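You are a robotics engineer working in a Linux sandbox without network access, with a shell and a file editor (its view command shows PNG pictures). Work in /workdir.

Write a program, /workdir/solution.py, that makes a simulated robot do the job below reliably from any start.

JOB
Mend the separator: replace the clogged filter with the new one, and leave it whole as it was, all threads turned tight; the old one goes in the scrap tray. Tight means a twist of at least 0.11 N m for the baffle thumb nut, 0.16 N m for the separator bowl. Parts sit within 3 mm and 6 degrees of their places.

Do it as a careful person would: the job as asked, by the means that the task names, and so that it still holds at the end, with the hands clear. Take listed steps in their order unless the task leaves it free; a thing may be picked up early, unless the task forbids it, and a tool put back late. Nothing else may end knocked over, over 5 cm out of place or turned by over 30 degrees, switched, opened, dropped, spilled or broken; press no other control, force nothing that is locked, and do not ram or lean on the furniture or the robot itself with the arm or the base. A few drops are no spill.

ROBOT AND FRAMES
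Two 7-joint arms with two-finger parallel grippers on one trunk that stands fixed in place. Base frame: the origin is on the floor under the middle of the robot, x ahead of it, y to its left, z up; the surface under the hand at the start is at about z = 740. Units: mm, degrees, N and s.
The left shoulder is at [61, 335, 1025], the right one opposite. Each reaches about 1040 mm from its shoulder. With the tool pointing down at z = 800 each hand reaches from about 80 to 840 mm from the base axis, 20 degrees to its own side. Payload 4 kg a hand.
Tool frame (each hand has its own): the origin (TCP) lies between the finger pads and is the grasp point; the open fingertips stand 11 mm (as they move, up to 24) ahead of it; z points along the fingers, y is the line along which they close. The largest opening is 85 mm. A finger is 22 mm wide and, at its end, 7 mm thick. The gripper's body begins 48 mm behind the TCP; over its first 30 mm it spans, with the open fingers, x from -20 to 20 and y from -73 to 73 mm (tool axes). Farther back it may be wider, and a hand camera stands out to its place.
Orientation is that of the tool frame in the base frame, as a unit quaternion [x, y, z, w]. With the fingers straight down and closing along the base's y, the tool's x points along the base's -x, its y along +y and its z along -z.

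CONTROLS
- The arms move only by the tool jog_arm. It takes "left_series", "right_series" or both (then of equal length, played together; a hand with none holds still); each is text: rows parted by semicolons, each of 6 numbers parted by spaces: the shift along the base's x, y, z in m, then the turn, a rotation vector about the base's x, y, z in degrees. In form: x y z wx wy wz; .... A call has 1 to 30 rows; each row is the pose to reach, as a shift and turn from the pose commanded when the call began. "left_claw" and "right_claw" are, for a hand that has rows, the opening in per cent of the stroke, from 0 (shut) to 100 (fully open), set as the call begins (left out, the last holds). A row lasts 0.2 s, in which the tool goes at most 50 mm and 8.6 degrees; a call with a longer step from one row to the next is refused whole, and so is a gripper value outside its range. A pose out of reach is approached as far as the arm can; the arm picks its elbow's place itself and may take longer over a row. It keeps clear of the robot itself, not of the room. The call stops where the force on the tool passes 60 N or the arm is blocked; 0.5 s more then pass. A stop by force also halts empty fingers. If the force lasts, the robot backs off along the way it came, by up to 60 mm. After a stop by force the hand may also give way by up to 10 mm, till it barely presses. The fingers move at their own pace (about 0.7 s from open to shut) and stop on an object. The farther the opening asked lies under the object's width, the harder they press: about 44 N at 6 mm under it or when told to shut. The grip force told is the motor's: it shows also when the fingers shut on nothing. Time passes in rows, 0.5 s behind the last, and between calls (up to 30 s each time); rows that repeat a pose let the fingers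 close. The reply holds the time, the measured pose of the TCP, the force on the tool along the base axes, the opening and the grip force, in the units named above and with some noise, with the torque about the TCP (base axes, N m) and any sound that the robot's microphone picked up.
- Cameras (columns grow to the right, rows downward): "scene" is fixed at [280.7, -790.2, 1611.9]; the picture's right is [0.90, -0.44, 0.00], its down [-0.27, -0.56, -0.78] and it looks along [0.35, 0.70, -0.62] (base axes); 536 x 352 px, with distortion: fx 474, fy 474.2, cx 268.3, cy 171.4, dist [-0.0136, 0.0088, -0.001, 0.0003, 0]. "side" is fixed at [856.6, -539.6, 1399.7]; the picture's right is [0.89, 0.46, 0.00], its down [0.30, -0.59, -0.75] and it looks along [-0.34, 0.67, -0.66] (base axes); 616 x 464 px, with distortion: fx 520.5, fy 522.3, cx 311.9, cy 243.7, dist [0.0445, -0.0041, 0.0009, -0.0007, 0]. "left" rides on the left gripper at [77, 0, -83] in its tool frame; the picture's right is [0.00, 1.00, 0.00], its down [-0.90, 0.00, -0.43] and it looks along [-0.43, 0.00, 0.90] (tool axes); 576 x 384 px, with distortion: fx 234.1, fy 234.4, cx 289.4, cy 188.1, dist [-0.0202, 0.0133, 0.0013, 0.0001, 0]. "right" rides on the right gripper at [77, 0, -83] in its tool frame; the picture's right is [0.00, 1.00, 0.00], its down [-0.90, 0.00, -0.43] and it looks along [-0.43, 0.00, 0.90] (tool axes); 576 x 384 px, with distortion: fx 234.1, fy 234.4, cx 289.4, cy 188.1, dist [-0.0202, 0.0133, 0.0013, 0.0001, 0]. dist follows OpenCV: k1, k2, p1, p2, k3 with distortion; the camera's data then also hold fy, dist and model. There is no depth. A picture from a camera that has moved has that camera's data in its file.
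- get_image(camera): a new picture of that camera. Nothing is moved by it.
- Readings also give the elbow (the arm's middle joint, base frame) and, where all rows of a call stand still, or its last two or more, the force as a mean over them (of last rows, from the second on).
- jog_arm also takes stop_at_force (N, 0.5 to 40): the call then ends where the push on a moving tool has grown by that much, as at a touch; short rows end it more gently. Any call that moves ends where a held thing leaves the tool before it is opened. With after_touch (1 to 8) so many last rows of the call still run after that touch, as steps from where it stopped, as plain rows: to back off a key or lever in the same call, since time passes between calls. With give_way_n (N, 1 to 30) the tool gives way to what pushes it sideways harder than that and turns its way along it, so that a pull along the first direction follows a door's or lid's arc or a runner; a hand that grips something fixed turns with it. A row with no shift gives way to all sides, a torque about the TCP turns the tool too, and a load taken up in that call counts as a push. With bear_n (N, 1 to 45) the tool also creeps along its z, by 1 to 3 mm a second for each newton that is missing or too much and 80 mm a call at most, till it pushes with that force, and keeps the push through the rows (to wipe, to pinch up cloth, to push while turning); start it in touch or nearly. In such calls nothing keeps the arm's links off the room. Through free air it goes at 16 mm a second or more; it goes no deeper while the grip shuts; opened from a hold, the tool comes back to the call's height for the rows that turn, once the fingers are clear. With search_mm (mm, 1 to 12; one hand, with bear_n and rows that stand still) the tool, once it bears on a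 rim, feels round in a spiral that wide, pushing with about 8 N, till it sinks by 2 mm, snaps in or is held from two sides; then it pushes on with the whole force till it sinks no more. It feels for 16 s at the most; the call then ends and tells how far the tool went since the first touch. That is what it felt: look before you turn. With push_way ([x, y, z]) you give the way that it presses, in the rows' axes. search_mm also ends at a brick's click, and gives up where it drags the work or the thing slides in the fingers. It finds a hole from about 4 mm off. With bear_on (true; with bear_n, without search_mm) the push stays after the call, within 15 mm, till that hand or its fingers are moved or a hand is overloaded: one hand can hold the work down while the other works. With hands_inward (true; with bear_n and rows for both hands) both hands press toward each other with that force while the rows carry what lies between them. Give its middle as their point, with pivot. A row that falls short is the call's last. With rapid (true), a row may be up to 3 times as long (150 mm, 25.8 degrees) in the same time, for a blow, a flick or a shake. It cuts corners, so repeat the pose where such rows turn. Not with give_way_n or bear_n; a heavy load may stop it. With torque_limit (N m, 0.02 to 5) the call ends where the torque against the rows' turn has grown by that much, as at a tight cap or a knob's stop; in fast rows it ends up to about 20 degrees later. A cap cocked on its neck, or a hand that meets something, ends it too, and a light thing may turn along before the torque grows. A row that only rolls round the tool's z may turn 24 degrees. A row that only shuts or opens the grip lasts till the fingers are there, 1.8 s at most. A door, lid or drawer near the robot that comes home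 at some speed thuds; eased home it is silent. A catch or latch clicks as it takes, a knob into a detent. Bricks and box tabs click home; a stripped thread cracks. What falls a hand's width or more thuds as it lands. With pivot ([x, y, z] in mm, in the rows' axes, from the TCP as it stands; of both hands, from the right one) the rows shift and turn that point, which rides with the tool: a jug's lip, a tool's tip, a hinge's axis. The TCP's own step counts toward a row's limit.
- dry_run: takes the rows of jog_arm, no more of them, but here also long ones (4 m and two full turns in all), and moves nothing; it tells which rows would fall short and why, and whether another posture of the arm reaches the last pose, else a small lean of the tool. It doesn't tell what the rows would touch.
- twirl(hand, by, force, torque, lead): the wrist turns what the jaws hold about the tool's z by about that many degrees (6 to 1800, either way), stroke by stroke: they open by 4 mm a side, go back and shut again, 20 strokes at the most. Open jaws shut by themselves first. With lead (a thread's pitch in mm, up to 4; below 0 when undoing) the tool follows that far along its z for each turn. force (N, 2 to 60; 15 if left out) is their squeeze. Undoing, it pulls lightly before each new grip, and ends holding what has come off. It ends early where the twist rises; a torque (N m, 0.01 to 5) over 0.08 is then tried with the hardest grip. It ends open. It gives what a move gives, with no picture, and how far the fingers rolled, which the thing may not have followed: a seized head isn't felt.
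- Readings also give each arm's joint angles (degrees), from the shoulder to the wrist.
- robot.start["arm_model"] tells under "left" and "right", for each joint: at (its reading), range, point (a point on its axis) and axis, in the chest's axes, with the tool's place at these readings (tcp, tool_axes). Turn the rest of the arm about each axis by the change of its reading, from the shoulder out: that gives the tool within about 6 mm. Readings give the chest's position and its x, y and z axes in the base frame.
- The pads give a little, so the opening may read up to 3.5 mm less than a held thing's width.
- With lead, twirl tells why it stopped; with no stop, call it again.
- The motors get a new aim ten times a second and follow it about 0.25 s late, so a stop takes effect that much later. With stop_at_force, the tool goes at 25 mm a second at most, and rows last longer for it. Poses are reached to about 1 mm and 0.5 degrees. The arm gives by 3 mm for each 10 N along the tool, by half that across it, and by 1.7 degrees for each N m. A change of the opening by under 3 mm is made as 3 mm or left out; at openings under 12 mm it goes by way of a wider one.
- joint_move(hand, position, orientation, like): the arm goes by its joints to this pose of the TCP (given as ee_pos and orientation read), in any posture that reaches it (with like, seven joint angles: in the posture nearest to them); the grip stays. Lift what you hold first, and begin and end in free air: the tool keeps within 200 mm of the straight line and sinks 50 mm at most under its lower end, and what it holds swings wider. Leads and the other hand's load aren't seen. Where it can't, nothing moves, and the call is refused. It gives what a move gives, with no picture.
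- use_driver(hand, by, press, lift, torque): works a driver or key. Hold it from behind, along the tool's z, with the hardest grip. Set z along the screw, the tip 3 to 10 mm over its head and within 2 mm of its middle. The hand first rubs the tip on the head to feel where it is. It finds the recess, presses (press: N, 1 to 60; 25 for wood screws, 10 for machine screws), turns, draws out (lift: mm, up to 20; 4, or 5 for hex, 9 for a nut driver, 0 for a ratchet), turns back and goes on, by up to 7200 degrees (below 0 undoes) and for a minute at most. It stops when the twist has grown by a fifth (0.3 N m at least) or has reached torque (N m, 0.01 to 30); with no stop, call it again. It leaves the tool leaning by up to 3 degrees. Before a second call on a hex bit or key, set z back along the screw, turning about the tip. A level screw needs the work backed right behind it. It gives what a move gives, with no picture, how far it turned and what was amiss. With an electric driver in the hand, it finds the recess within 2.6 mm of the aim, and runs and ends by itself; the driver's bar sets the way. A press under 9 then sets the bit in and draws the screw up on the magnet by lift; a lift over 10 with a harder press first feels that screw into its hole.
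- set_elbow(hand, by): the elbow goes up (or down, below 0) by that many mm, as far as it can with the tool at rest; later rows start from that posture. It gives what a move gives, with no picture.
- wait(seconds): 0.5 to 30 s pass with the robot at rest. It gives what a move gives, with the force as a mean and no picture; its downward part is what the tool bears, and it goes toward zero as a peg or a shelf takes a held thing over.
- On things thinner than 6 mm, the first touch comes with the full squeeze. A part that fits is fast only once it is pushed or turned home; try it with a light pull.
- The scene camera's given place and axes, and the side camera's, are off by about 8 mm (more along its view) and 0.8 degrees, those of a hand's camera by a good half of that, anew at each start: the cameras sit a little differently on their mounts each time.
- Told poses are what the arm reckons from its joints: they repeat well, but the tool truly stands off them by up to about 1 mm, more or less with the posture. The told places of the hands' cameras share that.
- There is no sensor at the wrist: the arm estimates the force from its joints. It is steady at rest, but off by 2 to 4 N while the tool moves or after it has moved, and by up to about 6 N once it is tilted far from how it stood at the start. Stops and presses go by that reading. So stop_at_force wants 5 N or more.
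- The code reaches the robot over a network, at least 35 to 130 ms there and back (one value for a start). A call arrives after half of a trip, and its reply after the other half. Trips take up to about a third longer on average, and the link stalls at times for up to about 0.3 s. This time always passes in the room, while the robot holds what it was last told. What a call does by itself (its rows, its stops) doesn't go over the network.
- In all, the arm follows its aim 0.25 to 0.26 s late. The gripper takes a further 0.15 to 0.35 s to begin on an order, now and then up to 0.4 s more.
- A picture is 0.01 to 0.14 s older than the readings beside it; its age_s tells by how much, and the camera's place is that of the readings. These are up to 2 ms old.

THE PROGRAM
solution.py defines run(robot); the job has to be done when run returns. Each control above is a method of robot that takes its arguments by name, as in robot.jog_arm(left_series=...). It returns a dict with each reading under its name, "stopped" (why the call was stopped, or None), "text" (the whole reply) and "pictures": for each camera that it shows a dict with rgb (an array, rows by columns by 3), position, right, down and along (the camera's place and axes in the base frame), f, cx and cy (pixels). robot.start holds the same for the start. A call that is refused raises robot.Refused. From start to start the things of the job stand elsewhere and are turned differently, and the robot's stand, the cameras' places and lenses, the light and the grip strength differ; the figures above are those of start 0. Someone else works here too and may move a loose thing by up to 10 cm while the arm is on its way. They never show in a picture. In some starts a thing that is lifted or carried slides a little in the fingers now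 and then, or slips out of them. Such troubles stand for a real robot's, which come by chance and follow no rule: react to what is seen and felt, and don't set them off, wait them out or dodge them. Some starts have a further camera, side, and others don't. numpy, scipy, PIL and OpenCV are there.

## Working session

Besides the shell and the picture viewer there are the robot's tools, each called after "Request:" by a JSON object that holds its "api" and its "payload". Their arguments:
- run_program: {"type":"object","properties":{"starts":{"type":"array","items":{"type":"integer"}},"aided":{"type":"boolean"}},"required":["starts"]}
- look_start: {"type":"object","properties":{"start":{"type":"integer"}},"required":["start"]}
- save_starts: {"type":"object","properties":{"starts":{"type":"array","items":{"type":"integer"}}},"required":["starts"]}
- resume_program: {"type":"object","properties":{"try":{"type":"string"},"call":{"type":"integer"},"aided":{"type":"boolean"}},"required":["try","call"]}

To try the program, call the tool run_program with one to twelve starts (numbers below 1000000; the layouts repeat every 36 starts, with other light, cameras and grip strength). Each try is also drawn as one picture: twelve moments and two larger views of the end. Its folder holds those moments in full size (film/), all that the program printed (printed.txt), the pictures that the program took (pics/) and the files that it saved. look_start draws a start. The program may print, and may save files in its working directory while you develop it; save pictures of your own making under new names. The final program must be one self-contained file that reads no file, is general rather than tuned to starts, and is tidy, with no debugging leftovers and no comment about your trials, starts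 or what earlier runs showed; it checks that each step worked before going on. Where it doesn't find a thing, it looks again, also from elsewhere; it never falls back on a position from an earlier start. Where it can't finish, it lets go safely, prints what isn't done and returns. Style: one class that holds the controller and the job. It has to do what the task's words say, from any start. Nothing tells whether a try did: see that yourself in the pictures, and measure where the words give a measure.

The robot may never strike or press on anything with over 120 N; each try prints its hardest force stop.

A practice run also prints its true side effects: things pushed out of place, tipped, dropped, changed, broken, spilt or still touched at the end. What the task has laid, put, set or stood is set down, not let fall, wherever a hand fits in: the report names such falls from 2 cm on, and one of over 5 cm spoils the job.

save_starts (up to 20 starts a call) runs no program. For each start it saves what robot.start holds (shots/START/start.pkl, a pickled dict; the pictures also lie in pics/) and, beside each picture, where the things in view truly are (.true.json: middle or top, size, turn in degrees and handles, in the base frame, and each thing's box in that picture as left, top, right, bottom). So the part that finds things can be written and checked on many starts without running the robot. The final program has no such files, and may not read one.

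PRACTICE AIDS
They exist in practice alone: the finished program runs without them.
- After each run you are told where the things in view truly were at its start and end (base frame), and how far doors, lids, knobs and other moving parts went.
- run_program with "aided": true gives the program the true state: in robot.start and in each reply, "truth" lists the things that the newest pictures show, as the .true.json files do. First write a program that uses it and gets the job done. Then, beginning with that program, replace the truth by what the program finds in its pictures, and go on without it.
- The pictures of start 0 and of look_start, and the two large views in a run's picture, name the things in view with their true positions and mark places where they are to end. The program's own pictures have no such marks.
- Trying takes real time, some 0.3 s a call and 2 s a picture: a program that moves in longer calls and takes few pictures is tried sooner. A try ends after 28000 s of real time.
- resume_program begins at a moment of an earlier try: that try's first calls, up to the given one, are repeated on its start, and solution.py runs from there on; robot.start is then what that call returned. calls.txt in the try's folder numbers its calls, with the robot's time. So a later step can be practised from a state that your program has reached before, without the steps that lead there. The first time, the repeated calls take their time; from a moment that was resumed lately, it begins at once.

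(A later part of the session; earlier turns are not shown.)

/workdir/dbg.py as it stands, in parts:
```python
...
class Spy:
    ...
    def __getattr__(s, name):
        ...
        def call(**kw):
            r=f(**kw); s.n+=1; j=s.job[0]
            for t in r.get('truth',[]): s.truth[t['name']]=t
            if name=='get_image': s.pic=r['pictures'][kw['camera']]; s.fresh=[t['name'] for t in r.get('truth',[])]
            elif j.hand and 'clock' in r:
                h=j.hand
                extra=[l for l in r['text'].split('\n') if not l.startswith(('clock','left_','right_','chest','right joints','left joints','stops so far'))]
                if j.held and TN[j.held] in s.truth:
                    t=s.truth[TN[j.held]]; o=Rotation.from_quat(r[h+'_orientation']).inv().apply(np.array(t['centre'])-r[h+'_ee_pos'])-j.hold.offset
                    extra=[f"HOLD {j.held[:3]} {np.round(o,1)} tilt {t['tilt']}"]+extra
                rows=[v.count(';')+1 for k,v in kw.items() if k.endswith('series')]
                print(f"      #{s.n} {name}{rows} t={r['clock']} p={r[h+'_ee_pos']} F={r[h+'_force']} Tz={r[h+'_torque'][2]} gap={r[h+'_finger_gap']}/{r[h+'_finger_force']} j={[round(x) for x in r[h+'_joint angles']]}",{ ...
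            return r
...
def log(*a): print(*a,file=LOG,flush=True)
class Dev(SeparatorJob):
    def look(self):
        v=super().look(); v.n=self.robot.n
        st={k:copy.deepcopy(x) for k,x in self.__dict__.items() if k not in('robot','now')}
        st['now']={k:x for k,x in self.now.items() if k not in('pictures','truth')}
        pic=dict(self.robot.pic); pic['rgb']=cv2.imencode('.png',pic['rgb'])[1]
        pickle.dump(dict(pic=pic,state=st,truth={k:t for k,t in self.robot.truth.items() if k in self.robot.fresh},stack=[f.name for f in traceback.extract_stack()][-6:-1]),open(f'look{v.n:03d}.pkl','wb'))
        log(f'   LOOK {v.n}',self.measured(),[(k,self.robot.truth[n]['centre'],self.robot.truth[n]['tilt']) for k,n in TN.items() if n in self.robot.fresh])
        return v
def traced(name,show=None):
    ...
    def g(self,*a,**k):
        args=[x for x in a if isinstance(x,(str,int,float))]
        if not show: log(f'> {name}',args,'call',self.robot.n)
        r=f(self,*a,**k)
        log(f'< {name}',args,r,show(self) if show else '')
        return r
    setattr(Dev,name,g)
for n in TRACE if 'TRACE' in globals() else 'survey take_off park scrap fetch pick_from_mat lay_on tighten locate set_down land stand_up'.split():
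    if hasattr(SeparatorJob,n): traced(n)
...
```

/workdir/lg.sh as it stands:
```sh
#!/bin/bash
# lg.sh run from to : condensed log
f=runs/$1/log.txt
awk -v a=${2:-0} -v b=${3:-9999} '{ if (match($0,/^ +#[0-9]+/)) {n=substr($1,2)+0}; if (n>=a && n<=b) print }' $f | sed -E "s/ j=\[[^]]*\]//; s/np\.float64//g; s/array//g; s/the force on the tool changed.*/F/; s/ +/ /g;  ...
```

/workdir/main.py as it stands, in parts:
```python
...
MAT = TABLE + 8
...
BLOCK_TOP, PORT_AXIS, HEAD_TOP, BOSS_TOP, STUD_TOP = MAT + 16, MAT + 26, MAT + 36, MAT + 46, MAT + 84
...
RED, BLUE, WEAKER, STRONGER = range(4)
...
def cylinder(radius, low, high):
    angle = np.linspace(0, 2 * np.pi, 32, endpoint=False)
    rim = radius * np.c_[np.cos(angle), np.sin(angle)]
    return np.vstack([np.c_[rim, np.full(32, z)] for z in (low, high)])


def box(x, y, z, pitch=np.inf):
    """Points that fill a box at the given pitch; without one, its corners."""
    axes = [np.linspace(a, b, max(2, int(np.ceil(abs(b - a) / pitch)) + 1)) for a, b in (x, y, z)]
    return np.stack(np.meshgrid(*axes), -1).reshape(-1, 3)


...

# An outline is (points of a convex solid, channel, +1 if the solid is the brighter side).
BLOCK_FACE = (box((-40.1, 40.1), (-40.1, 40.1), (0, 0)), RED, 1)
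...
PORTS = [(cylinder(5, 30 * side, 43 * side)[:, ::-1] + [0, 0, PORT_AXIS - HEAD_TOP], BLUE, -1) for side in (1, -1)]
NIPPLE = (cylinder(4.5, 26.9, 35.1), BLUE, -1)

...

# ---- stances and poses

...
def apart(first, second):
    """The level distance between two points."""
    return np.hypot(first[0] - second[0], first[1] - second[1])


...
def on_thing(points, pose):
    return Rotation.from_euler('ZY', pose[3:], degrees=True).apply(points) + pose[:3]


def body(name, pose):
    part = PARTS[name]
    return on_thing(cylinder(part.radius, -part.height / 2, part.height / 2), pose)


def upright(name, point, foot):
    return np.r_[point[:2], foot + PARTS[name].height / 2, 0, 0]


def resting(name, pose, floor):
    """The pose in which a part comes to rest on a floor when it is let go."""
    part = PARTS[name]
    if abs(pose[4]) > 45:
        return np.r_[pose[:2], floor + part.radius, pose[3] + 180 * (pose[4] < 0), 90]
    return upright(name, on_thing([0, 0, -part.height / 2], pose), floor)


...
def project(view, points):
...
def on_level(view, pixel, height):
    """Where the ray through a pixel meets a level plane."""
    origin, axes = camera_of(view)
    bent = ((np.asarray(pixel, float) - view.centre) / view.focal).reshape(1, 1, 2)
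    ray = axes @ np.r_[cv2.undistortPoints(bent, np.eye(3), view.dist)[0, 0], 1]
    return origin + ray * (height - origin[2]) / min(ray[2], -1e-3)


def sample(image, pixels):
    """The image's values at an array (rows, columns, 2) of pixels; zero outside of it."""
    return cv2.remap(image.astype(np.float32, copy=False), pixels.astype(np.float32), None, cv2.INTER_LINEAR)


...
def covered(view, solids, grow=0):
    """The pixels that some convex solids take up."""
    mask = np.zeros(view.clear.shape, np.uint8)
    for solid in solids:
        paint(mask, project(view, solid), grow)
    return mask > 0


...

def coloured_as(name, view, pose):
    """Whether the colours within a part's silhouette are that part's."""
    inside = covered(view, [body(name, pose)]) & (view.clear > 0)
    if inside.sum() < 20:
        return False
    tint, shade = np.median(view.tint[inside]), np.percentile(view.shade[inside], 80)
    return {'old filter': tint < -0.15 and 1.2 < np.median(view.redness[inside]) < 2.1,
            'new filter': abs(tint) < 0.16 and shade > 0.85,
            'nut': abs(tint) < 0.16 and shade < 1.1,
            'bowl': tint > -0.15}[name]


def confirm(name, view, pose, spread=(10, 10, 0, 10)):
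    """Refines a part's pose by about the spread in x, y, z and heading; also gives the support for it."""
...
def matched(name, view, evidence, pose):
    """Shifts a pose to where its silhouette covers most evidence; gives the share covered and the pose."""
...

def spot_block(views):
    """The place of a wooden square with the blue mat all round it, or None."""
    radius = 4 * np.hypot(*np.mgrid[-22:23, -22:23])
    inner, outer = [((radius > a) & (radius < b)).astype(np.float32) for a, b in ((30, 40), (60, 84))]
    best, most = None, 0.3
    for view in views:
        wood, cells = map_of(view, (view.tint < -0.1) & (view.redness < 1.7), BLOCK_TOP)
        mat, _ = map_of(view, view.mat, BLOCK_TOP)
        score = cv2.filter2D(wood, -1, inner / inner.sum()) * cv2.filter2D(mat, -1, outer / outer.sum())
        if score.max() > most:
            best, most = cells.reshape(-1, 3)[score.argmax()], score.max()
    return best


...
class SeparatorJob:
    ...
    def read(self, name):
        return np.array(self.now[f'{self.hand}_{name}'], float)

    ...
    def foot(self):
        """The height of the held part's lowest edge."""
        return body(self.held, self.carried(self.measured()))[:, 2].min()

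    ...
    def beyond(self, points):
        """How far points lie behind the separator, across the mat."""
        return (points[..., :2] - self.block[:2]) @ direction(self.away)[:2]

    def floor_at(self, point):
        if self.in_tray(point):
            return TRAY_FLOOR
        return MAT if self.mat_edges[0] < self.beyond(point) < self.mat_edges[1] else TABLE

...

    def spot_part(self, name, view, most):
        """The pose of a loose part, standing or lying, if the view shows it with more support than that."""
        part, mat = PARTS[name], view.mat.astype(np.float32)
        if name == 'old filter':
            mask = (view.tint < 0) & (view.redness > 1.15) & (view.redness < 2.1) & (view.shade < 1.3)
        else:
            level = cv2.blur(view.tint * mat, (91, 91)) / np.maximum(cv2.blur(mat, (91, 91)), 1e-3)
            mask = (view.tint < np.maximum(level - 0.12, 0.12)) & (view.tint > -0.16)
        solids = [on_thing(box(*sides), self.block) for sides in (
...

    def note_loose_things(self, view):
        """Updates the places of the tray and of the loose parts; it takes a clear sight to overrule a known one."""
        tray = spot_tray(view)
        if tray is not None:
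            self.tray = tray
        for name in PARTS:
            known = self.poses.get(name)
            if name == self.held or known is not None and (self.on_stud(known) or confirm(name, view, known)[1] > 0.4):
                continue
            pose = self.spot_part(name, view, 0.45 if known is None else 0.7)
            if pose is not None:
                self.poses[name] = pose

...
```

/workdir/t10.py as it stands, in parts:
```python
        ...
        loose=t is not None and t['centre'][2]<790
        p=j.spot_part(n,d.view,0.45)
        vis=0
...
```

View /workdir/pics/fit.png

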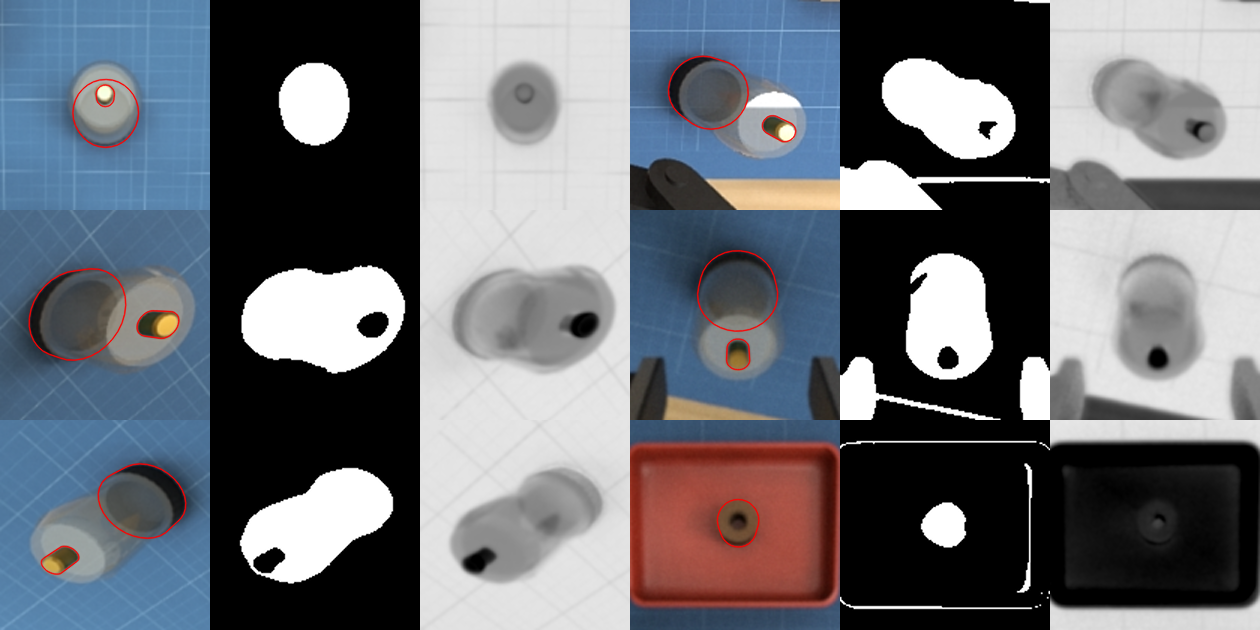

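```bash
cd /workdir; python - <<'E'
s=open('main.py').read()
def rep(a,b,n=1):
    global s
    assert s.count(a)==n,(a,s.count(a))
    s=s.replace(a,b)
a=s.index("NIPPLE = "); b=s.index("# ---- stances and poses")
s=s[:a]+'''COLLAR = (cylinder(21.5, -35.2, -22.2), STRONGER, -1)
NIPPLE = (cylinder(4.5, 26.9, 35.1), BLUE, -1)
DISC, TUBE, BORE = cylinder(13, -6, 6), cylinder(11, -13, 13), (cylinder(4.2, 11.5, 11.5), RED, -1)

# grip is the height of the pads' hold over the foot. The foot is at mouth where the part meets what
# it goes onto, at rest when it is only laid on, and at seat when it is in its place.
FILTER = dict(radius=11, width=22, height=26, grip=15, mouth=STUD_TOP, rest=BOSS_TOP, seat=BOSS_TOP, pitch=0)
PARTS = {
    'bowl': Record(radius=21.5, width=40, height=70.5, grip=21, mouth=BOSS_TOP, rest=HEAD_TOP + 4.3, seat=HEAD_TOP,
                   pitch=1.5, tight=0.16, solid=np.vstack([COLLAR[0], cylinder(20, -22, 26), NIPPLE[0]]),
                   outlines=[COLLAR, NIPPLE]),
    'nut': Record(radius=13, width=26, height=12, grip=9.5, mouth=STUD_TOP, rest=STUD_TOP - 4.5, seat=STUD_TOP - 12,
                  pitch=1.25, tight=0.11, solid=DISC, outlines=[(DISC, STRONGER, -1)]),
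    'old filter': Record(**FILTER, solid=TUBE, outlines=[(TUBE, STRONGER, -1), BORE]),
    'new filter': Record(**FILTER, solid=TUBE, outlines=[(TUBE, WEAKER, 1), BORE]),
}


'''+s[b:]
rep("""    part = PARTS[name]
    return on_thing(cylinder(part.radius, -part.height / 2, part.height / 2), pose)
""","""    return on_thing(PARTS[name].solid, pose)
""")
a=s.index("    def spot_part(self"); b=s.index("    def note_loose_things")
s=s[:a]+'''    def spot_part(self, name, view, least):
        """The pose of a loose part, standing or lying, that fits the view best, if it scores at least that."""
        solids = [on_thing(solid, self.block) for solid in STAND]
        solids += [body(other, pose) for other, pose in self.poses.items() if other != name]
        unknown = (view.clear == 0) | covered(view, solids, 1)
        mask = cv2.morphologyEx((stands_out(name, view) & ~unknown).astype(np.uint8), cv2.MORPH_OPEN, np.ones((3, 3)))
        evidence = np.where(unknown, 0, mask - 0.5).astype(np.float32)
        count, labels, stats, middles = cv2.connectedComponentsWithStats(mask)
        best = None
        for k in range(1, count):
            point = on_level(view, middles[k], MAT + PARTS[name].radius)
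            if apart(point, self.block) > 480 or not -300 < self.beyond(point) < self.mat_edges[1] + 25:
                continue
            floor = self.floor_at(point)
            standing = upright(name, point, floor)
            if not 0.3 < stats[k, cv2.CC_STAT_AREA] / (covered(view, [body(name, standing)]).sum() + 1) < 3:
                continue
            lying = sorted((matched(name, view, evidence, resting(name, np.r_[point, turn, 90], floor))
                            for turn in range(0, 360, 15)), key=lambda match: -match[0])
            for _, pose in [matched(name, view, evidence, standing)] + lying[:6]:
                pose, support = confirm(name, view, pose)
                shown, blob = covered(view, [body(name, pose)]), labels == k
                overlap = (shown & blob).sum() / (shown & ~unknown | blob).sum()
                score = (support + overlap) / 2 + 0.03 * (pose[4] == 0)
                if score > least and support > 0.3 and view.clear[shown].mean() > 0.8 and in_picture(view, name, pose):
                    best, least = pose, score
        return best

'''+s[b:]
rep("""def coloured_as(name""","""def stands_out(name, view):
    \"\"\"The pixels whose colour may be that of a part, and is not that of the mat, the table or the tray.\"\"\"
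    if name == 'old filter':
        return (view.tint < 0) & (view.redness > 1.15) & (view.redness < 2.1) & (view.shade < 1.5)
    mat = view.mat.astype(np.float32)
    level = cv2.blur(view.tint * mat, (91, 91)) / np.maximum(cv2.blur(mat, (91, 91)), 1e-3)
    return (view.tint < np.maximum(level - 0.12, 0.12)) & (view.tint > -0.16)


def coloured_as(name""")
rep("""                if score > least and support > 0.3 and view.clear[shown].mean() > 0.8 and in_picture(view, name, pose):
""","""                if score > least and support > 0.3 and sample(view.clear, pixels[None]).mean() > 0.8:
""")
rep("""                shown, blob = covered(view, [body(name, pose)]), labels == k
""","""                pixels, shown, blob = project(view, body(name, pose)), covered(view, [body(name, pose)]), labels == k
""")
rep("""# An outline is""","""# The block, the ports, the head and the stud, about the middle of the block's face.
STAND = [box((-41, 41), (-41, 41), (-16, 0)), box((-44, 44), (-8, 8), (2, 18)),
         box((-23, 23), (-23, 23), (0, 30)), cylinder(4, 0, STUD_TOP - BLOCK_TOP)]

# An outline is""")
rep("self.spot_part(name, view, 0.45 if known is None else 0.7)","self.spot_part(name, view, 0.55 if known is None else 0.7)")
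open('main.py','w').write(s)
E
sed -i 's/d.view,0.45)/d.view,0.55)/' t10.py; python t10.py '01[79]' 1
```

```text
('new filter', '') Counter({'ok': 75, 'false': 1})
('bowl', '') Counter({'ok': 73, 'false': 11})
('nut', '') Counter({'ok': 72, 'false': 5, 'miss': 1})
('old filter', 'tray') Counter({'ok': 24})
017_start0/look170 bowl false [ 582. -168.  770.  175.   90.] [595.0, -171.0, 783.0] 0.44
017_start0/look170 nut miss 314
017_start1/look114 bowl false [557. -45. 770. 142.  90.] [567.0, -52.0, 783.0] 0.47
017_start1/look117 bowl false [561. -41. 770. 127.  90.] [567.0, -52.0, 783.0] 0.44
017_start2/look134 nut false [632. -18. 761.  -0.  90.] [626.0, -11.0, 754.0] 0.63
017_start2/look154 bowl false [ 679. -207.  770.  112.   90.] [682.0, -221.0, 783.0] 0.46
017_start2/look169 nut false [633. -14. 761.  21.  90.] [626.0, -11.0, 754.0] 0.7
017_start3/look133 bowl false [ 633. -278.  770.  207.   90.] [645.0, -272.0, 783.0] 0.34
017_start4/look166 nut false [532. -12. 761.  21.  90.] [526.0, -11.0, 754.0] 0.63
017_start4/look217 bowl false [ 582. -233.  770.  257.   90.] [582.0, -220.0, 783.0] 0.48
017_start4/look485 bowl false [ 567. -219.  770.  184.   90.] [581.0, -220.0, 783.0] 0.33
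017_start6/look136 bowl false [ 668. -228.  770.  220.   90.] [681.0, -220.0, 783.0] 0.4
017_start6/look425 bowl false [ 669. -229.  770.  228.   90.] [680.0, -221.0, 783.0] 0.42
017_start7/look147 new filter false [670. -10. 759.  35.  90.] [677.0, -14.0, 761.0] 0.36
017_start7/look361 bowl false [ 568. -121.  770.  182.   90.] [582.0, -122.0, 783.0] 0.26
019_start2/look204 nut false [632. -14. 761.  22.  90.] [625.0, -12.0, 754.0] 0.71
019_start9/look200 nut false [583.  37. 761.  24.  90.] [575.0, 39.0, 754.0] 0.68
019_start9/look566 bowl false [ 582. -179.  770.  216.   90.] [594.0, -171.0, 783.0] 0.33
161.43755435943604
```

View /workdir/pics/fit.png

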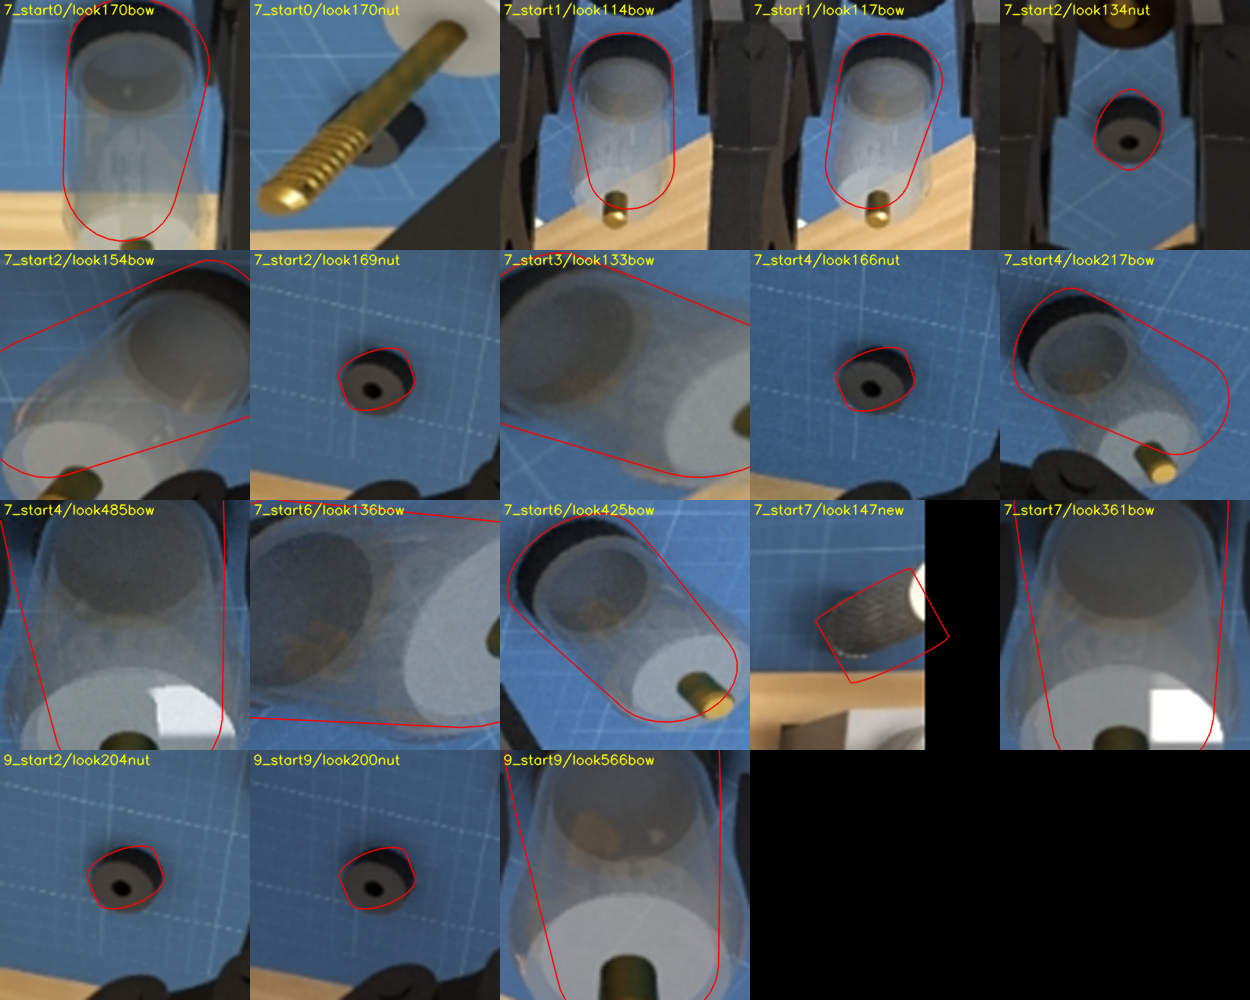

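```bash
cd /workdir; python - <<'E'
s=open('main.py').read()
def rep(a,b,n=1):
    global s
    assert s.count(a)==n,(a,s.count(a))
    s=s.replace(a,b)
a=s.index("    def spot_part(self"); b=s.index("    def note_loose_things")
s=s[:a]+'''    def spot_part(self, name, view, least):
        """The pose of a loose part that is in plain view and scores more than that; else None."""
        solids = [on_thing(solid, self.block) for solid in STAND]
        solids += [body(other, pose) for other, pose in self.poses.items() if other != name]
        unknown = (view.clear == 0) | covered(view, solids, 1)
        mask = cv2.morphologyEx((stands_out(name, view) & ~unknown).astype(np.uint8), cv2.MORPH_OPEN, np.ones((3, 3)))
        count, labels, stats, middles = cv2.connectedComponentsWithStats(mask)
        best = None
        for k in range(1, count):
            point = on_level(view, middles[k], MAT + PARTS[name].radius)
            standing = upright(name, point, self.floor_at(point))
            if (apart(point, self.block) < 480 and -300 < self.beyond(point) < self.mat_edges[1] + 25
                    and 0.3 < stats[k, cv2.CC_STAT_AREA] / (covered(view, [body(name, standing)]).sum() + 1) < 3):
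                score, pose = best_pose(name, view, labels == k, unknown, standing)
                if score > least and sample(view.clear, project(view, body(name, pose))[None]).mean() > 0.8:
                    best, least = pose, score
        return best

'''+s[b:]
rep("""def spot_block(views):""","""def best_pose(name, view, blob, unknown, standing):
    \"\"\"The (score, pose) that best explains a blob of pixels as a part, standing about there or lying.\"\"\"
    evidence = np.where(unknown, 0, blob - 0.5).astype(np.float32)
    floor = standing[2] - PARTS[name].height / 2
    lying = sorted((matched(name, view, evidence, resting(name, np.r_[standing[:3], turn, 90], floor))
                    for turn in range(0, 360, 15)), key=lambda match: -match[0])
    scored = []
    for _, pose in [matched(name, view, evidence, standing)] + lying[:6]:
        pose, support = confirm(name, view, pose)
        shown = covered(view, [body(name, pose)]) & ~unknown
        overlap = (shown & blob).sum() / (shown | blob).sum()
        scored.append(((support > 0.3) * ((support + overlap) / 2 + 0.08 * (pose[4] == 0)), pose))
    return max(scored, key=lambda match: match[0])


def spot_block(views):""")
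rep("0.55 if known is None else 0.7","0.6 if known is None else 0.75")
open('main.py','w').write(s)

s=open('dbg.py').read()
a=s.index("for n in TRACE if")
s=s[:a]+'''for n in 'survey take_off park scrap fit_part pick lay_on tighten locate set_down let_go inspect'.split(): traced(n)
traced('calibrate',lambda s:(s.mount,s.block,s.head))
traced('refind_head',lambda s:s.head)
traced('gauge_slide',lambda s:s.hold.offset)
traced('take',lambda s:(s.hold.offset,round(s.hold.tilt,1)))
traced('note_loose_things',lambda s:(s.poses,s.tray))
traced('lower',lambda s:s.foot() if s.held else '')
for n in 'head_lifted seen_on_stud best_stance recheck stroke'.split(): traced(n,lambda s:'')
def run(robot):
    box_=[None]; job=Dev(Spy(robot,box_)); box_[0]=job; t=time.process_time()
    try: DEV(job) if 'DEV' in globals() else job.run()
    except Exception:
        log(traceback.format_exc()); print(traceback.format_exc()[-120:])
    print('cpu',round(time.process_time()-t))
'''
rep("""        r=f(self,*a,**k)
""","""        try: r=f(self,*a,**k)
        except Exception as e:
            if not hasattr(e,'seen'):
                e.seen=1; log('!!',self.robot.n,repr(e)); print('!!',self.robot.n,str(e)[:90])
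                if not isinstance(e,RuntimeError): log(traceback.format_exc())
            raise
""")
rep("stack=[f.name for f in traceback.extract_stack()][-6:-1]","stack=[f.name for f in traceback.extract_stack() if f.name!='g'][-7:-1]")
rep("""print(f"      #""","""print(f"      #""")
open('dbg.py','w').write(s)
E
sed -i 's/d.view,0.55)/d.view,0.6)/' t10.py; python t10.py '01[79]' 1; cat main.py dbg.py > solution.py
```

```text
('new filter', '') Counter({'ok': 75})
('bowl', '') Counter({'ok': 72, 'miss': 1})
('nut', '') Counter({'ok': 72, 'miss': 1})
('old filter', 'tray') Counter({'ok': 24})
017_start0/look170 nut miss 314
017_start2/look116 bowl miss 194
175.02801036834717
```

Request:
{"api": "run_program", "payload": {"starts": [1,2,6,19,35,30], "aided": true}}

```text
start 1: the program ran to its end; ended at 783 s after 467 calls; force stops 0; side effects: none; picture: runs/020_start1/film.png
truly, at the start (base frame, mm): new filter middle [645.0, -240.0, 761.0], turned -147.0 degrees; baffle thumb nut middle [665.0, -150.0, 826.0], turned -90.0 degrees; separator bowl middle [665.0, -150.0, 820.0], turned -90.0 degrees; clogged filter middle [665.0, -150.0, 807.0], turned -90.0 degrees; trap scrap top [665.0, 80.0, 752.0], turned -90.0 degrees; scrap tray middle [665.0, 80.0, 759.0], turned -90.0 degrees; separator head middle [665.0, -150.0, 790.0], turned -90.0 degrees; separator project board middle [655.0, -150.0, 752.0], turned -90.0 degrees
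truly, at the end (base frame, mm): new filter middle [665.0, -150.0, 807.0], turned -146.0 degrees; baffle thumb nut middle [665.0, -150.0, 826.0], turned -152.0 degrees; separator bowl middle [665.0, -150.0, 820.0], turned 133.0 degrees; clogged filter middle [668.0, 76.0, 765.0], turned -87.0 degrees; trap scrap top [665.0, 80.0, 752.0], turned -90.0 degrees; separator head middle [665.0, -150.0, 790.0], turned -89.0 degrees; separator project board middle [655.0, -150.0, 752.0], turned -90.0 degrees; scrap tray middle [665.0, 80.0, 759.0], turned -90.0 degrees; separator leaflet middle [948.0, -168.0, 873.0], turned -90.0 degrees
The filter is replaced; the nut and the bowl are tight.
cpu 7

start 2: the program ran to its end; ended at 744 s after 424 calls; force stops 0; side effects: none; picture: runs/020_start2/film.png
truly, at the start (base frame, mm): new filter middle [699.0, -308.0, 761.0], turned -21.0 degrees; baffle thumb nut middle [715.0, -100.0, 826.0], turned -90.0 degrees; separator bowl middle [715.0, -100.0, 820.0], turned -90.0 degrees; clogged filter middle [715.0, -100.0, 807.0], turned -90.0 degrees; trap scrap top [715.0, 130.0, 752.0], turned -90.0 degrees; scrap tray middle [715.0, 130.0, 759.0], turned -90.0 degrees; separator head middle [715.0, -100.0, 790.0], turned -90.0 degrees; separator project board middle [705.0, -100.0, 752.0], turned -90.0 degrees
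truly, at the end (base frame, mm): new filter middle [714.0, -100.0, 807.0], turned 25.0 degrees; baffle thumb nut middle [714.0, -100.0, 826.0], turned -50.0 degrees; separator bowl middle [714.0, -100.0, 820.0], turned 60.0 degrees; clogged filter middle [718.0, 131.0, 765.0], turned -76.0 degrees; trap scrap top [715.0, 131.0, 752.0], turned -90.0 degrees; separator head middle [714.0, -100.0, 790.0], turned -89.0 degrees; separator project board middle [705.0, -100.0, 752.0], turned -90.0 degrees; scrap tray middle [715.0, 131.0, 759.0], turned -90.0 degrees; separator leaflet middle [975.0, -118.0, 873.0], turned -89.0 degrees
!! 163 the nut slipped out of the fingers
The filter is replaced; the nut and the bowl are tight.
cpu 7

start 6: the program ran to its end; ended at 903 s after 523 calls; force stops 0; side effects: none; picture: runs/020_start6/film.png
truly, at the start (base frame, mm): new filter middle [767.0, -262.0, 761.0], turned 150.0 degrees; baffle thumb nut middle [715.0, -100.0, 826.0], turned -90.0 degrees; separator bowl middle [715.0, -100.0, 820.0], turned -90.0 degrees; clogged filter middle [715.0, -100.0, 807.0], turned -90.0 degrees; trap scrap top [715.0, 130.0, 752.0], turned -90.0 degrees; separator head middle [715.0, -100.0, 790.0], turned -90.0 degrees; scrap tray middle [715.0, 130.0, 759.0], turned -90.0 degrees; separator project board middle [705.0, -100.0, 752.0], turned -90.0 degrees
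truly, at the end (base frame, mm): new filter middle [714.0, -100.0, 807.0], turned 164.0 degrees; baffle thumb nut middle [714.0, -100.0, 826.0], turned -67.0 degrees; separator bowl middle [714.0, -100.0, 820.0], turned 173.0 degrees; clogged filter middle [729.0, 134.0, 765.0], turned -29.0 degrees; trap scrap top [715.0, 131.0, 752.0], turned -90.0 degrees; separator head middle [714.0, -100.0, 790.0], turned -89.0 degrees; separator project board middle [704.0, -100.0, 752.0], turned -90.0 degrees; scrap tray middle [715.0, 131.0, 759.0], turned -90.0 degrees; separator leaflet middle [984.0, -85.0, 873.0], turned -88.0 degrees
!! 175 the old filter is not on the separator
!! 203 the old filter was not found
!! 231 the old filter was not found
!! 256 the old filter was not found
The filter is replaced; the nut and the bowl are tight.
cpu 19

start 19: the program ran to its end; ended at 1101 s after 735 calls; force stops 0; side effects: none; picture: runs/020_start19/film.png
truly, at the start (base frame, mm): new filter middle [745.0, 41.0, 761.0], turned 13.0 degrees; baffle thumb nut middle [665.0, 0.0, 826.0], turned -90.0 degrees; separator bowl middle [665.0, 0.0, 820.0], turned -90.0 degrees; clogged filter middle [665.0, 0.0, 807.0], turned -90.0 degrees; trap scrap top [665.0, 230.0, 752.0], turned -90.0 degrees; scrap tray middle [665.0, 230.0, 759.0], turned -90.0 degrees; separator head middle [665.0, 0.0, 790.0], turned -90.0 degrees; separator project board middle [655.0, 0.0, 752.0], turned -90.0 degrees
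truly, at the end (base frame, mm): new filter middle [666.0, 1.0, 807.0], turned 14.0 degrees; baffle thumb nut middle [666.0, 1.0, 826.0], turned -118.0 degrees; separator bowl middle [666.0, 1.0, 820.0], turned 134.0 degrees; clogged filter middle [672.0, 236.0, 765.0], turned -105.0 degrees; trap scrap top [666.0, 231.0, 752.0], turned -90.0 degrees; separator head middle [666.0, 1.0, 790.0], turned -89.0 degrees; separator project board middle [656.0, 1.0, 752.0], turned -90.0 degrees; scrap tray middle [666.0, 231.0, 759.0], turned -90.0 degrees; separator leaflet middle [934.0, -37.0, 873.0], turned -87.0 degrees
!! 591 the bowl does not go on
!! 601 the bowl is not where it was expected
!! 630 the bowl is not where it was expected
The filter is replaced; the nut and the bowl are tight.
cpu 12

start 35: the program ran to its end; ended at 1026 s after 635 calls; force stops 0; side effects: none; picture: runs/020_start35/film.png
truly, at the start (base frame, mm): new filter middle [728.0, -71.0, 761.0], turned -169.0 degrees; baffle thumb nut middle [715.0, 50.0, 826.0], turned -90.0 degrees; separator bowl middle [715.0, 50.0, 820.0], turned -90.0 degrees; clogged filter middle [715.0, 50.0, 807.0], turned -90.0 degrees; trap scrap top [715.0, 280.0, 752.0], turned -90.0 degrees; scrap tray middle [715.0, 280.0, 759.0], turned -90.0 degrees; separator head middle [715.0, 50.0, 790.0], turned -90.0 degrees
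truly, at the end (base frame, mm): new filter middle [715.0, 50.0, 807.0], turned -167.0 degrees; baffle thumb nut middle [715.0, 50.0, 826.0], turned -96.0 degrees; separator bowl middle [715.0, 50.0, 820.0], turned -74.0 degrees; clogged filter middle [714.0, 270.0, 765.0], turned -120.0 degrees; trap scrap top [715.0, 280.0, 752.0], turned -90.0 degrees; separator head middle [715.0, 50.0, 790.0], turned -89.0 degrees; separator project board middle [705.0, 50.0, 752.0], turned -90.0 degrees; scrap tray middle [715.0, 280.0, 759.0], turned -90.0 degrees; separator leaflet middle [973.0, 66.0, 873.0], turned -89.0 degrees
!! 375 there is no room to handle the bowl
!! 406 there is no room to handle the bowl
!! 434 there is no room to handle the bowl
!! 463 there is no room to handle the bowl
!! 492 there is no room to handle the bowl
!! 523 there is no room to handle the bowl
The filter is replaced; the nut and the bowl are tight.
cpu 14

start 30: the program ran to its end; ended at 766 s after 442 calls; force stops 0; side effects: none; picture: runs/020_start30/film.png
truly, at the start (base frame, mm): new filter middle [689.0, -47.0, 761.0], turned 104.0 degrees; baffle thumb nut middle [615.0, 50.0, 826.0], turned -90.0 degrees; separator bowl middle [615.0, 50.0, 820.0], turned -90.0 degrees; clogged filter middle [615.0, 50.0, 807.0], turned -90.0 degrees; trap scrap top [615.0, 280.0, 752.0], turned -90.0 degrees; scrap tray middle [615.0, 280.0, 759.0], turned -90.0 degrees; separator head middle [615.0, 50.0, 790.0], turned -90.0 degrees; separator project board middle [605.0, 50.0, 752.0], turned -90.0 degrees
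truly, at the end (base frame, mm): new filter middle [614.0, 50.0, 807.0], turned 105.0 degrees; baffle thumb nut middle [615.0, 50.0, 826.0], turned -74.0 degrees; separator bowl middle [615.0, 50.0, 820.0], turned 27.0 degrees; clogged filter middle [614.0, 269.0, 765.0], turned -120.0 degrees; trap scrap top [615.0, 280.0, 752.0], turned -90.0 degrees; separator head middle [615.0, 50.0, 790.0], turned -89.0 degrees; separator project board middle [605.0, 50.0, 752.0], turned -90.0 degrees; scrap tray middle [615.0, 280.0, 759.0], turned -90.0 degrees; separator leaflet middle [884.0, 60.0, 873.0], turned -90.0 degrees
The filter is replaced; the nut and the bowl are tight.
cpu 8
```

```bash
cd /workdir; W=200 ./lg.sh 020_start19 425 460 | cut -c1-190; echo ...; grep -E "^< (lower|gauge|recheck)|^!!" runs/020_start19/log.txt | sed -E 's/np.float64//g; s/([0-9]\.[0-9]{2})[0-9]+/\1/g' | tr '\n' ';' | cut -c1-3500
```

```text
 #425 wait[] t=703.5 p=[665.5, 1.4, 885.3] F=[-0.8, 0.9, 0.7] Tz=0.03 gap=38.7/27.8 ['HOLD bow [-15.6 -0.6 12.3] tilt 50']
 #426 jog_arm[1] t=704.3 p=[665.2, 0.2, 885.2] F=[-1.4, -0.1, -0.9] Tz=-0.02 gap=38.7/27.4 {} ['HOLD bow [-15.4 -0.4 12.1] tilt 50']
 #427 wait[] t=705.3 p=[665.2, 0.3, 884.9] F=[-1.4, -0.1, -0.8] Tz=-0.02 gap=38.7/28.2 ['HOLD bow [-15.5 -0.3 11.8] tilt 50']
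 #428 jog_arm[1] t=706.1 p=[664.1, 0.5, 885.9] F=[-0.3, -0.2, -0.6] Tz=-0.02 gap=38.7/27.7 {} ['HOLD bow [-14.8 -0.6 11.9] tilt 50']
 #429 wait[] t=707.1 p=[664.3, 0.5, 886.0] F=[-0.5, -0.2, -0.3] Tz=-0.03 gap=38.7/28.1 ['HOLD bow [-15.5 0.1 12. ] tilt 50']
 #430 jog_arm[1] t=707.9 p=[665.6, 1.5, 885.8] F=[-1.7, 0.3, -0.6] Tz=0.02 gap=38.7/27.9 {} ['HOLD bow [-15.9 -0.3 12.7] tilt 50']
 #431 wait[] t=708.9 p=[665.6, 1.4, 885.7] F=[-1.7, 0.1, -0.8] Tz=0.02 gap=38.7/27.4 ['HOLD bow [-15.9 -0.4 12.6] tilt 50']
 #432 jog_arm[1] t=709.7 p=[664.3, 1.1, 884.3] F=[-1.1, -0.4, -1.0] Tz=0.07 gap=38.7/27.4 {} ['HOLD bow [-15.8 0.2 12.3] tilt 50']
 #433 wait[] t=710.7 p=[664.4, 1.0, 885.2] F=[-1.3, -0.5, -1.1] Tz=0.08 gap=38.7/27.9 ['HOLD bow [-15.8 0. 12.2] tilt 50']
 #434 jog_arm[24] t=712.3 p=[664.4, 0.4, 882.2] F=[-2.1, -0.6, 1.1] Tz=0.23 gap=38.7/28.0 {'stop_at_force': 6} ['HOLD bow [-15.5 -0.1 12.2] tilt 50', "stopped in row 5 (right hand): F
 #435 jog_arm[24] t=713.9 p=[663.8, 0.3, 881.6] F=[-1.8, -0.7, 1.1] Tz=0.22 gap=38.7/27.5 {'stop_at_force': 6} ['HOLD bow [-14.8 -0.3 12.6] tilt 51', "stopped in row 5 (right hand): F
< lower [(50.63)] True 830.25
 #436 jog_arm[1] t=714.6 p=[665.2, 1.1, 884.6] F=[-0.4, 1.2, -0.2] Tz=0.03 gap=38.7/28.5 {} ['HOLD bow [-15.3 -0.5 12.5] tilt 50']
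 #437 jog_arm[1] t=715.4 p=[666.9, 0.5, 885.2] F=[-0.9, 1.7, -0.1] Tz=0.07 gap=38.7/27.6 {} ['HOLD bow [-15.2 0. 12.1] tilt 50']
 #438 wait[] t=716.4 p=[666.8, 0.6, 884.9] F=[-0.9, 1.5, -0.2] Tz=0.08 gap=38.7/27.8 ['HOLD bow [-15.2 0.2 12.8] tilt 50']
 #439 jog_arm[1] t=717.1 p=[666.1, -0.4, 884.3] F=[-0.5, -0.2, 0.1] Tz=0.15 gap=38.7/27.7 {} ['HOLD bow [-15.4 0.1 12.2] tilt 50']
 #440 wait[] t=718.2 p=[666.0, -0.2, 884.5] F=[-0.3, -0.1, 0.2] Tz=0.15 gap=38.7/27.7 ['HOLD bow [-15. -0.5 12.4] tilt 50']
 #441 jog_arm[1] t=718.9 p=[665.9, 1.0, 884.2] F=[-1.0, -0.4, -0.7] Tz=0.1 gap=38.7/28.1 {} ['HOLD bow [-15. -0.4 12.1] tilt 50']
 #442 wait[] t=720.0 p=[666.0, 0.8, 884.5] F=[-1.1, -0.4, -0.8] Tz=0.1 gap=38.7/27.6 ['HOLD bow [-15.5 0.2 12.4] tilt 50']
 #443 jog_arm[1] t=720.7 p=[665.6, -0.3, 884.2] F=[-1.2, -0.3, -0.9] Tz=0.13 gap=38.7/28.5 {} ['HOLD bow [-15.1 0.3 12.1] tilt 50']
 #444 wait[] t=721.8 p=[665.5, -0.1, 884.0] F=[-1.4, -0.1, -1.1] Tz=0.12 gap=38.7/28.2 ['HOLD bow [-14.6 -0.3 11.9] tilt 50']
 #445 jog_arm[1] t=722.5 p=[665.6, -0.2, 884.3] F=[0.1, -0.5, -0.7] Tz=0.07 gap=38.7/28.4 {} ['HOLD bow [-14.4 -0.1 12.3] tilt 51']
 #446 wait[] t=723.5 p=[665.8, -0.2, 884.4] F=[-0.1, -0.5, -0.7] Tz=0.07 gap=38.7/28.1 ['HOLD bow [-14.6 -0.2 12.4] tilt 51']
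 #447 jog_arm[24] t=725.1 p=[665.2, -0.0, 882.4] F=[-1.5, 0.2, 1.5] Tz=0.09 gap=38.7/27.6 {'stop_at_force': 6} ['HOLD bow [-15.5 0.3 12.4] tilt 51', "stopped in row 5 (right hand): F
 #448 jog_arm[24] t=726.6 p=[665.1, 0.2, 882.4] F=[-1.8, -0.6, 0.0] Tz=0.08 gap=38.7/27.8 {'stop_at_force': 6} ['HOLD bow [-15. -0.3 12.4] tilt 51', "stopped in row 5 (right hand): F
< lower [(49.78)] True 831.05
 #449 jog_arm[1] t=727.4 p=[666.6, 0.8, 884.6] F=[-0.8, 0.1, -1.5] Tz=-0.09 gap=38.7/28.1 {} ['HOLD bow [-15.8 0.3 11.6] tilt 51']
 #450 jog_arm[1] t=728.1 p=[667.7, 1.5, 884.8] F=[-1.0, 0.9, 0.2] Tz=0.07 gap=38.7/27.3 {} ['HOLD bow [-15.7 -0.2 11.8] tilt 51']
 #451 wait[] t=729.2 p=[667.7, 1.4, 885.1] F=[-0.9, 0.7, 0.3] Tz=0.07 gap=38.7/28.0 ['HOLD bow [-15.7 -0.3 12.1] tilt 51']
 #452 jog_arm[1] t=729.9 p=[667.8, 0.2, 885.6] F=[-1.1, 1.1, -0.8] Tz=0.13 gap=38.7/28.1 {} ['HOLD bow [-15. -0.2 12.5] tilt 50']
 #453 wait[] t=730.9 p=[667.5, 0.2, 884.9] F=[-1.0, 1.3, -0.8] Tz=0.12 gap=38.7/27.7 ['HOLD bow [-15.6 -0.6 11.8] tilt 50']
 #454 jog_arm[1] t=731.7 p=[666.6, 0.7, 886.2] F=[-1.3, 0.7, -0.8] Tz=0.11 gap=38.7/27.7 {} ['HOLD bow [-15.9 -0.1 12.1] tilt 50']
 #455 wait[] t=732.7 p=[666.6, 0.7, 885.7] F=[-1.5, 0.8, -0.6] Tz=0.1 gap=38.7/27.4 ['HOLD bow [-15.9 -0.1 12.6] tilt 50']
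 #456 jog_arm[1] t=733.5 p=[666.6, 0.7, 885.7] F=[-1.2, -0.2, -0.9] Tz=0.1 gap=38.7/27.3 {} ['HOLD bow [-15.9 -0.2 12.6] tilt 50']
 #457 wait[] t=734.5 p=[666.5, 0.6, 885.6] F=[-1.2, -0.1, -0.6] Tz=0.1 gap=38.7/27.6 ['HOLD bow [-15.8 -0.2 12.5] tilt 50']
 #458 jog_arm[1] t=735.3 p=[667.2, 1.0, 884.8] F=[-0.5, -1.3, -0.4] Tz=0.1 gap=38.7/27.8 {} ['HOLD bow [-15.2 -0.6 12.7] tilt 50']
 #459 wait[] t=736.3 p=[667.2, 0.9, 885.2] F=[-0.8, -1.1, -0.4] Tz=0.11 gap=38.7/27.8 ['HOLD bow [-15.2 -0.7 12.1] tilt 50']
 #460 jog_arm[24] t=737.8 p=[666.7, 0.7, 884.0] F=[-2.1, -1.5, 0.6] Tz=0.13 gap=38.7/27.8 {'stop_at_force': 6} ['HOLD bow [-16. -0.2 12. ] tilt 50', "stopped in row 5 (right hand): F
...
< lower [(60.77)] True 747.38;< recheck ['bowl'] [ 635.18 -118.75  783.25    0.      0.  ] ;< lower [(32.26)] True 747.76;< recheck ['nut'] [562.23 -24.69 754.     0.     0.  ] ;< lower [(35.32)] True 752.43;< recheck ['old filter'] [672.08 235.97 765.     0.     0.  ] ;< recheck ['new filter'] [746.09  41.9  761.     0.     0.  ] ;< recheck ['new filter'] [745.63  42.18 761.     0.     0.  ] ;< lower [(23.88)] True 831.78;< gauge_slide [] None [-1.09 -0.   17.94];< lower [(46.58)] True 829.59;< lower [(45.27)] True 794.09;< recheck ['nut'] [562.14 -24.67 754.     0.     0.  ] ;< recheck ['nut'] [562.4  -24.52 754.     0.     0.  ] ;< lower [(15.54)] True 831.74;< gauge_slide [] None [ 0.23 -0.   19.95];< lower [(12.31)] True 827.52;< recheck ['bowl'] [ 635.3  -118.65  783.25    0.      0.  ] ;< recheck ['bowl'] [ 635.57 -118.41  783.25    0.      0.  ] ;< lower [(47.17)] True 847.06;< gauge_slide [] None [ 0.19  0.   16.02];< lower [(51.48)] True 833.60;< lower [(53.48)] True 833.33;< lower [(53.30)] True 832.76;< lower [(51.93)] True 831.22;< lower [(50.63)] True 830.25;< lower [(49.78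)] True 831.05;< lower [(50.65)] True 832.77;< lower [(52.25)] True 833.07;< lower [(52.68)] True 832.37;< lower [(51.88)] True 831.67;< lower [(50.78)] True 830.84;< lower [(50.65)] True 829.85;< lower [(49.44)] True 829.65;< lower [(49.22)] True 829.98;< lower [(49.77)] True 830.97;< lower [(50.65)] True 831.72;< lower [(51.03)] True 831.71;< lower [(51.18)] True 832.86;< lower [(51.78)] True 833.53;!! 591 RuntimeError('the bowl does not go on');< lower [(61.15)] True 762.74;!! 601 RuntimeError('the bowl is not where it was expected');< recheck ['bowl'] [ 637.15 -116.39  769.5    29.91   90.  ] ;< recheck ['bowl'] [ 637.27 -116.46  769.5    29.94   90.  ] ;< lower [(60.60)] True 748.70;!! 630 RuntimeError('the bowl is not where it was expected');< recheck ['bowl'] [ 624.79 -123.8   783.25    0.      0.  ] ;< recheck ['bowl'] [ 625.12 -123.77  783.25    0.      0.  ] ;< lower [(45.89)] True 832.23;< gauge_slide [] None [ 0.11 -0.    1.19];< lower [(51.85)] True 788.65;
```

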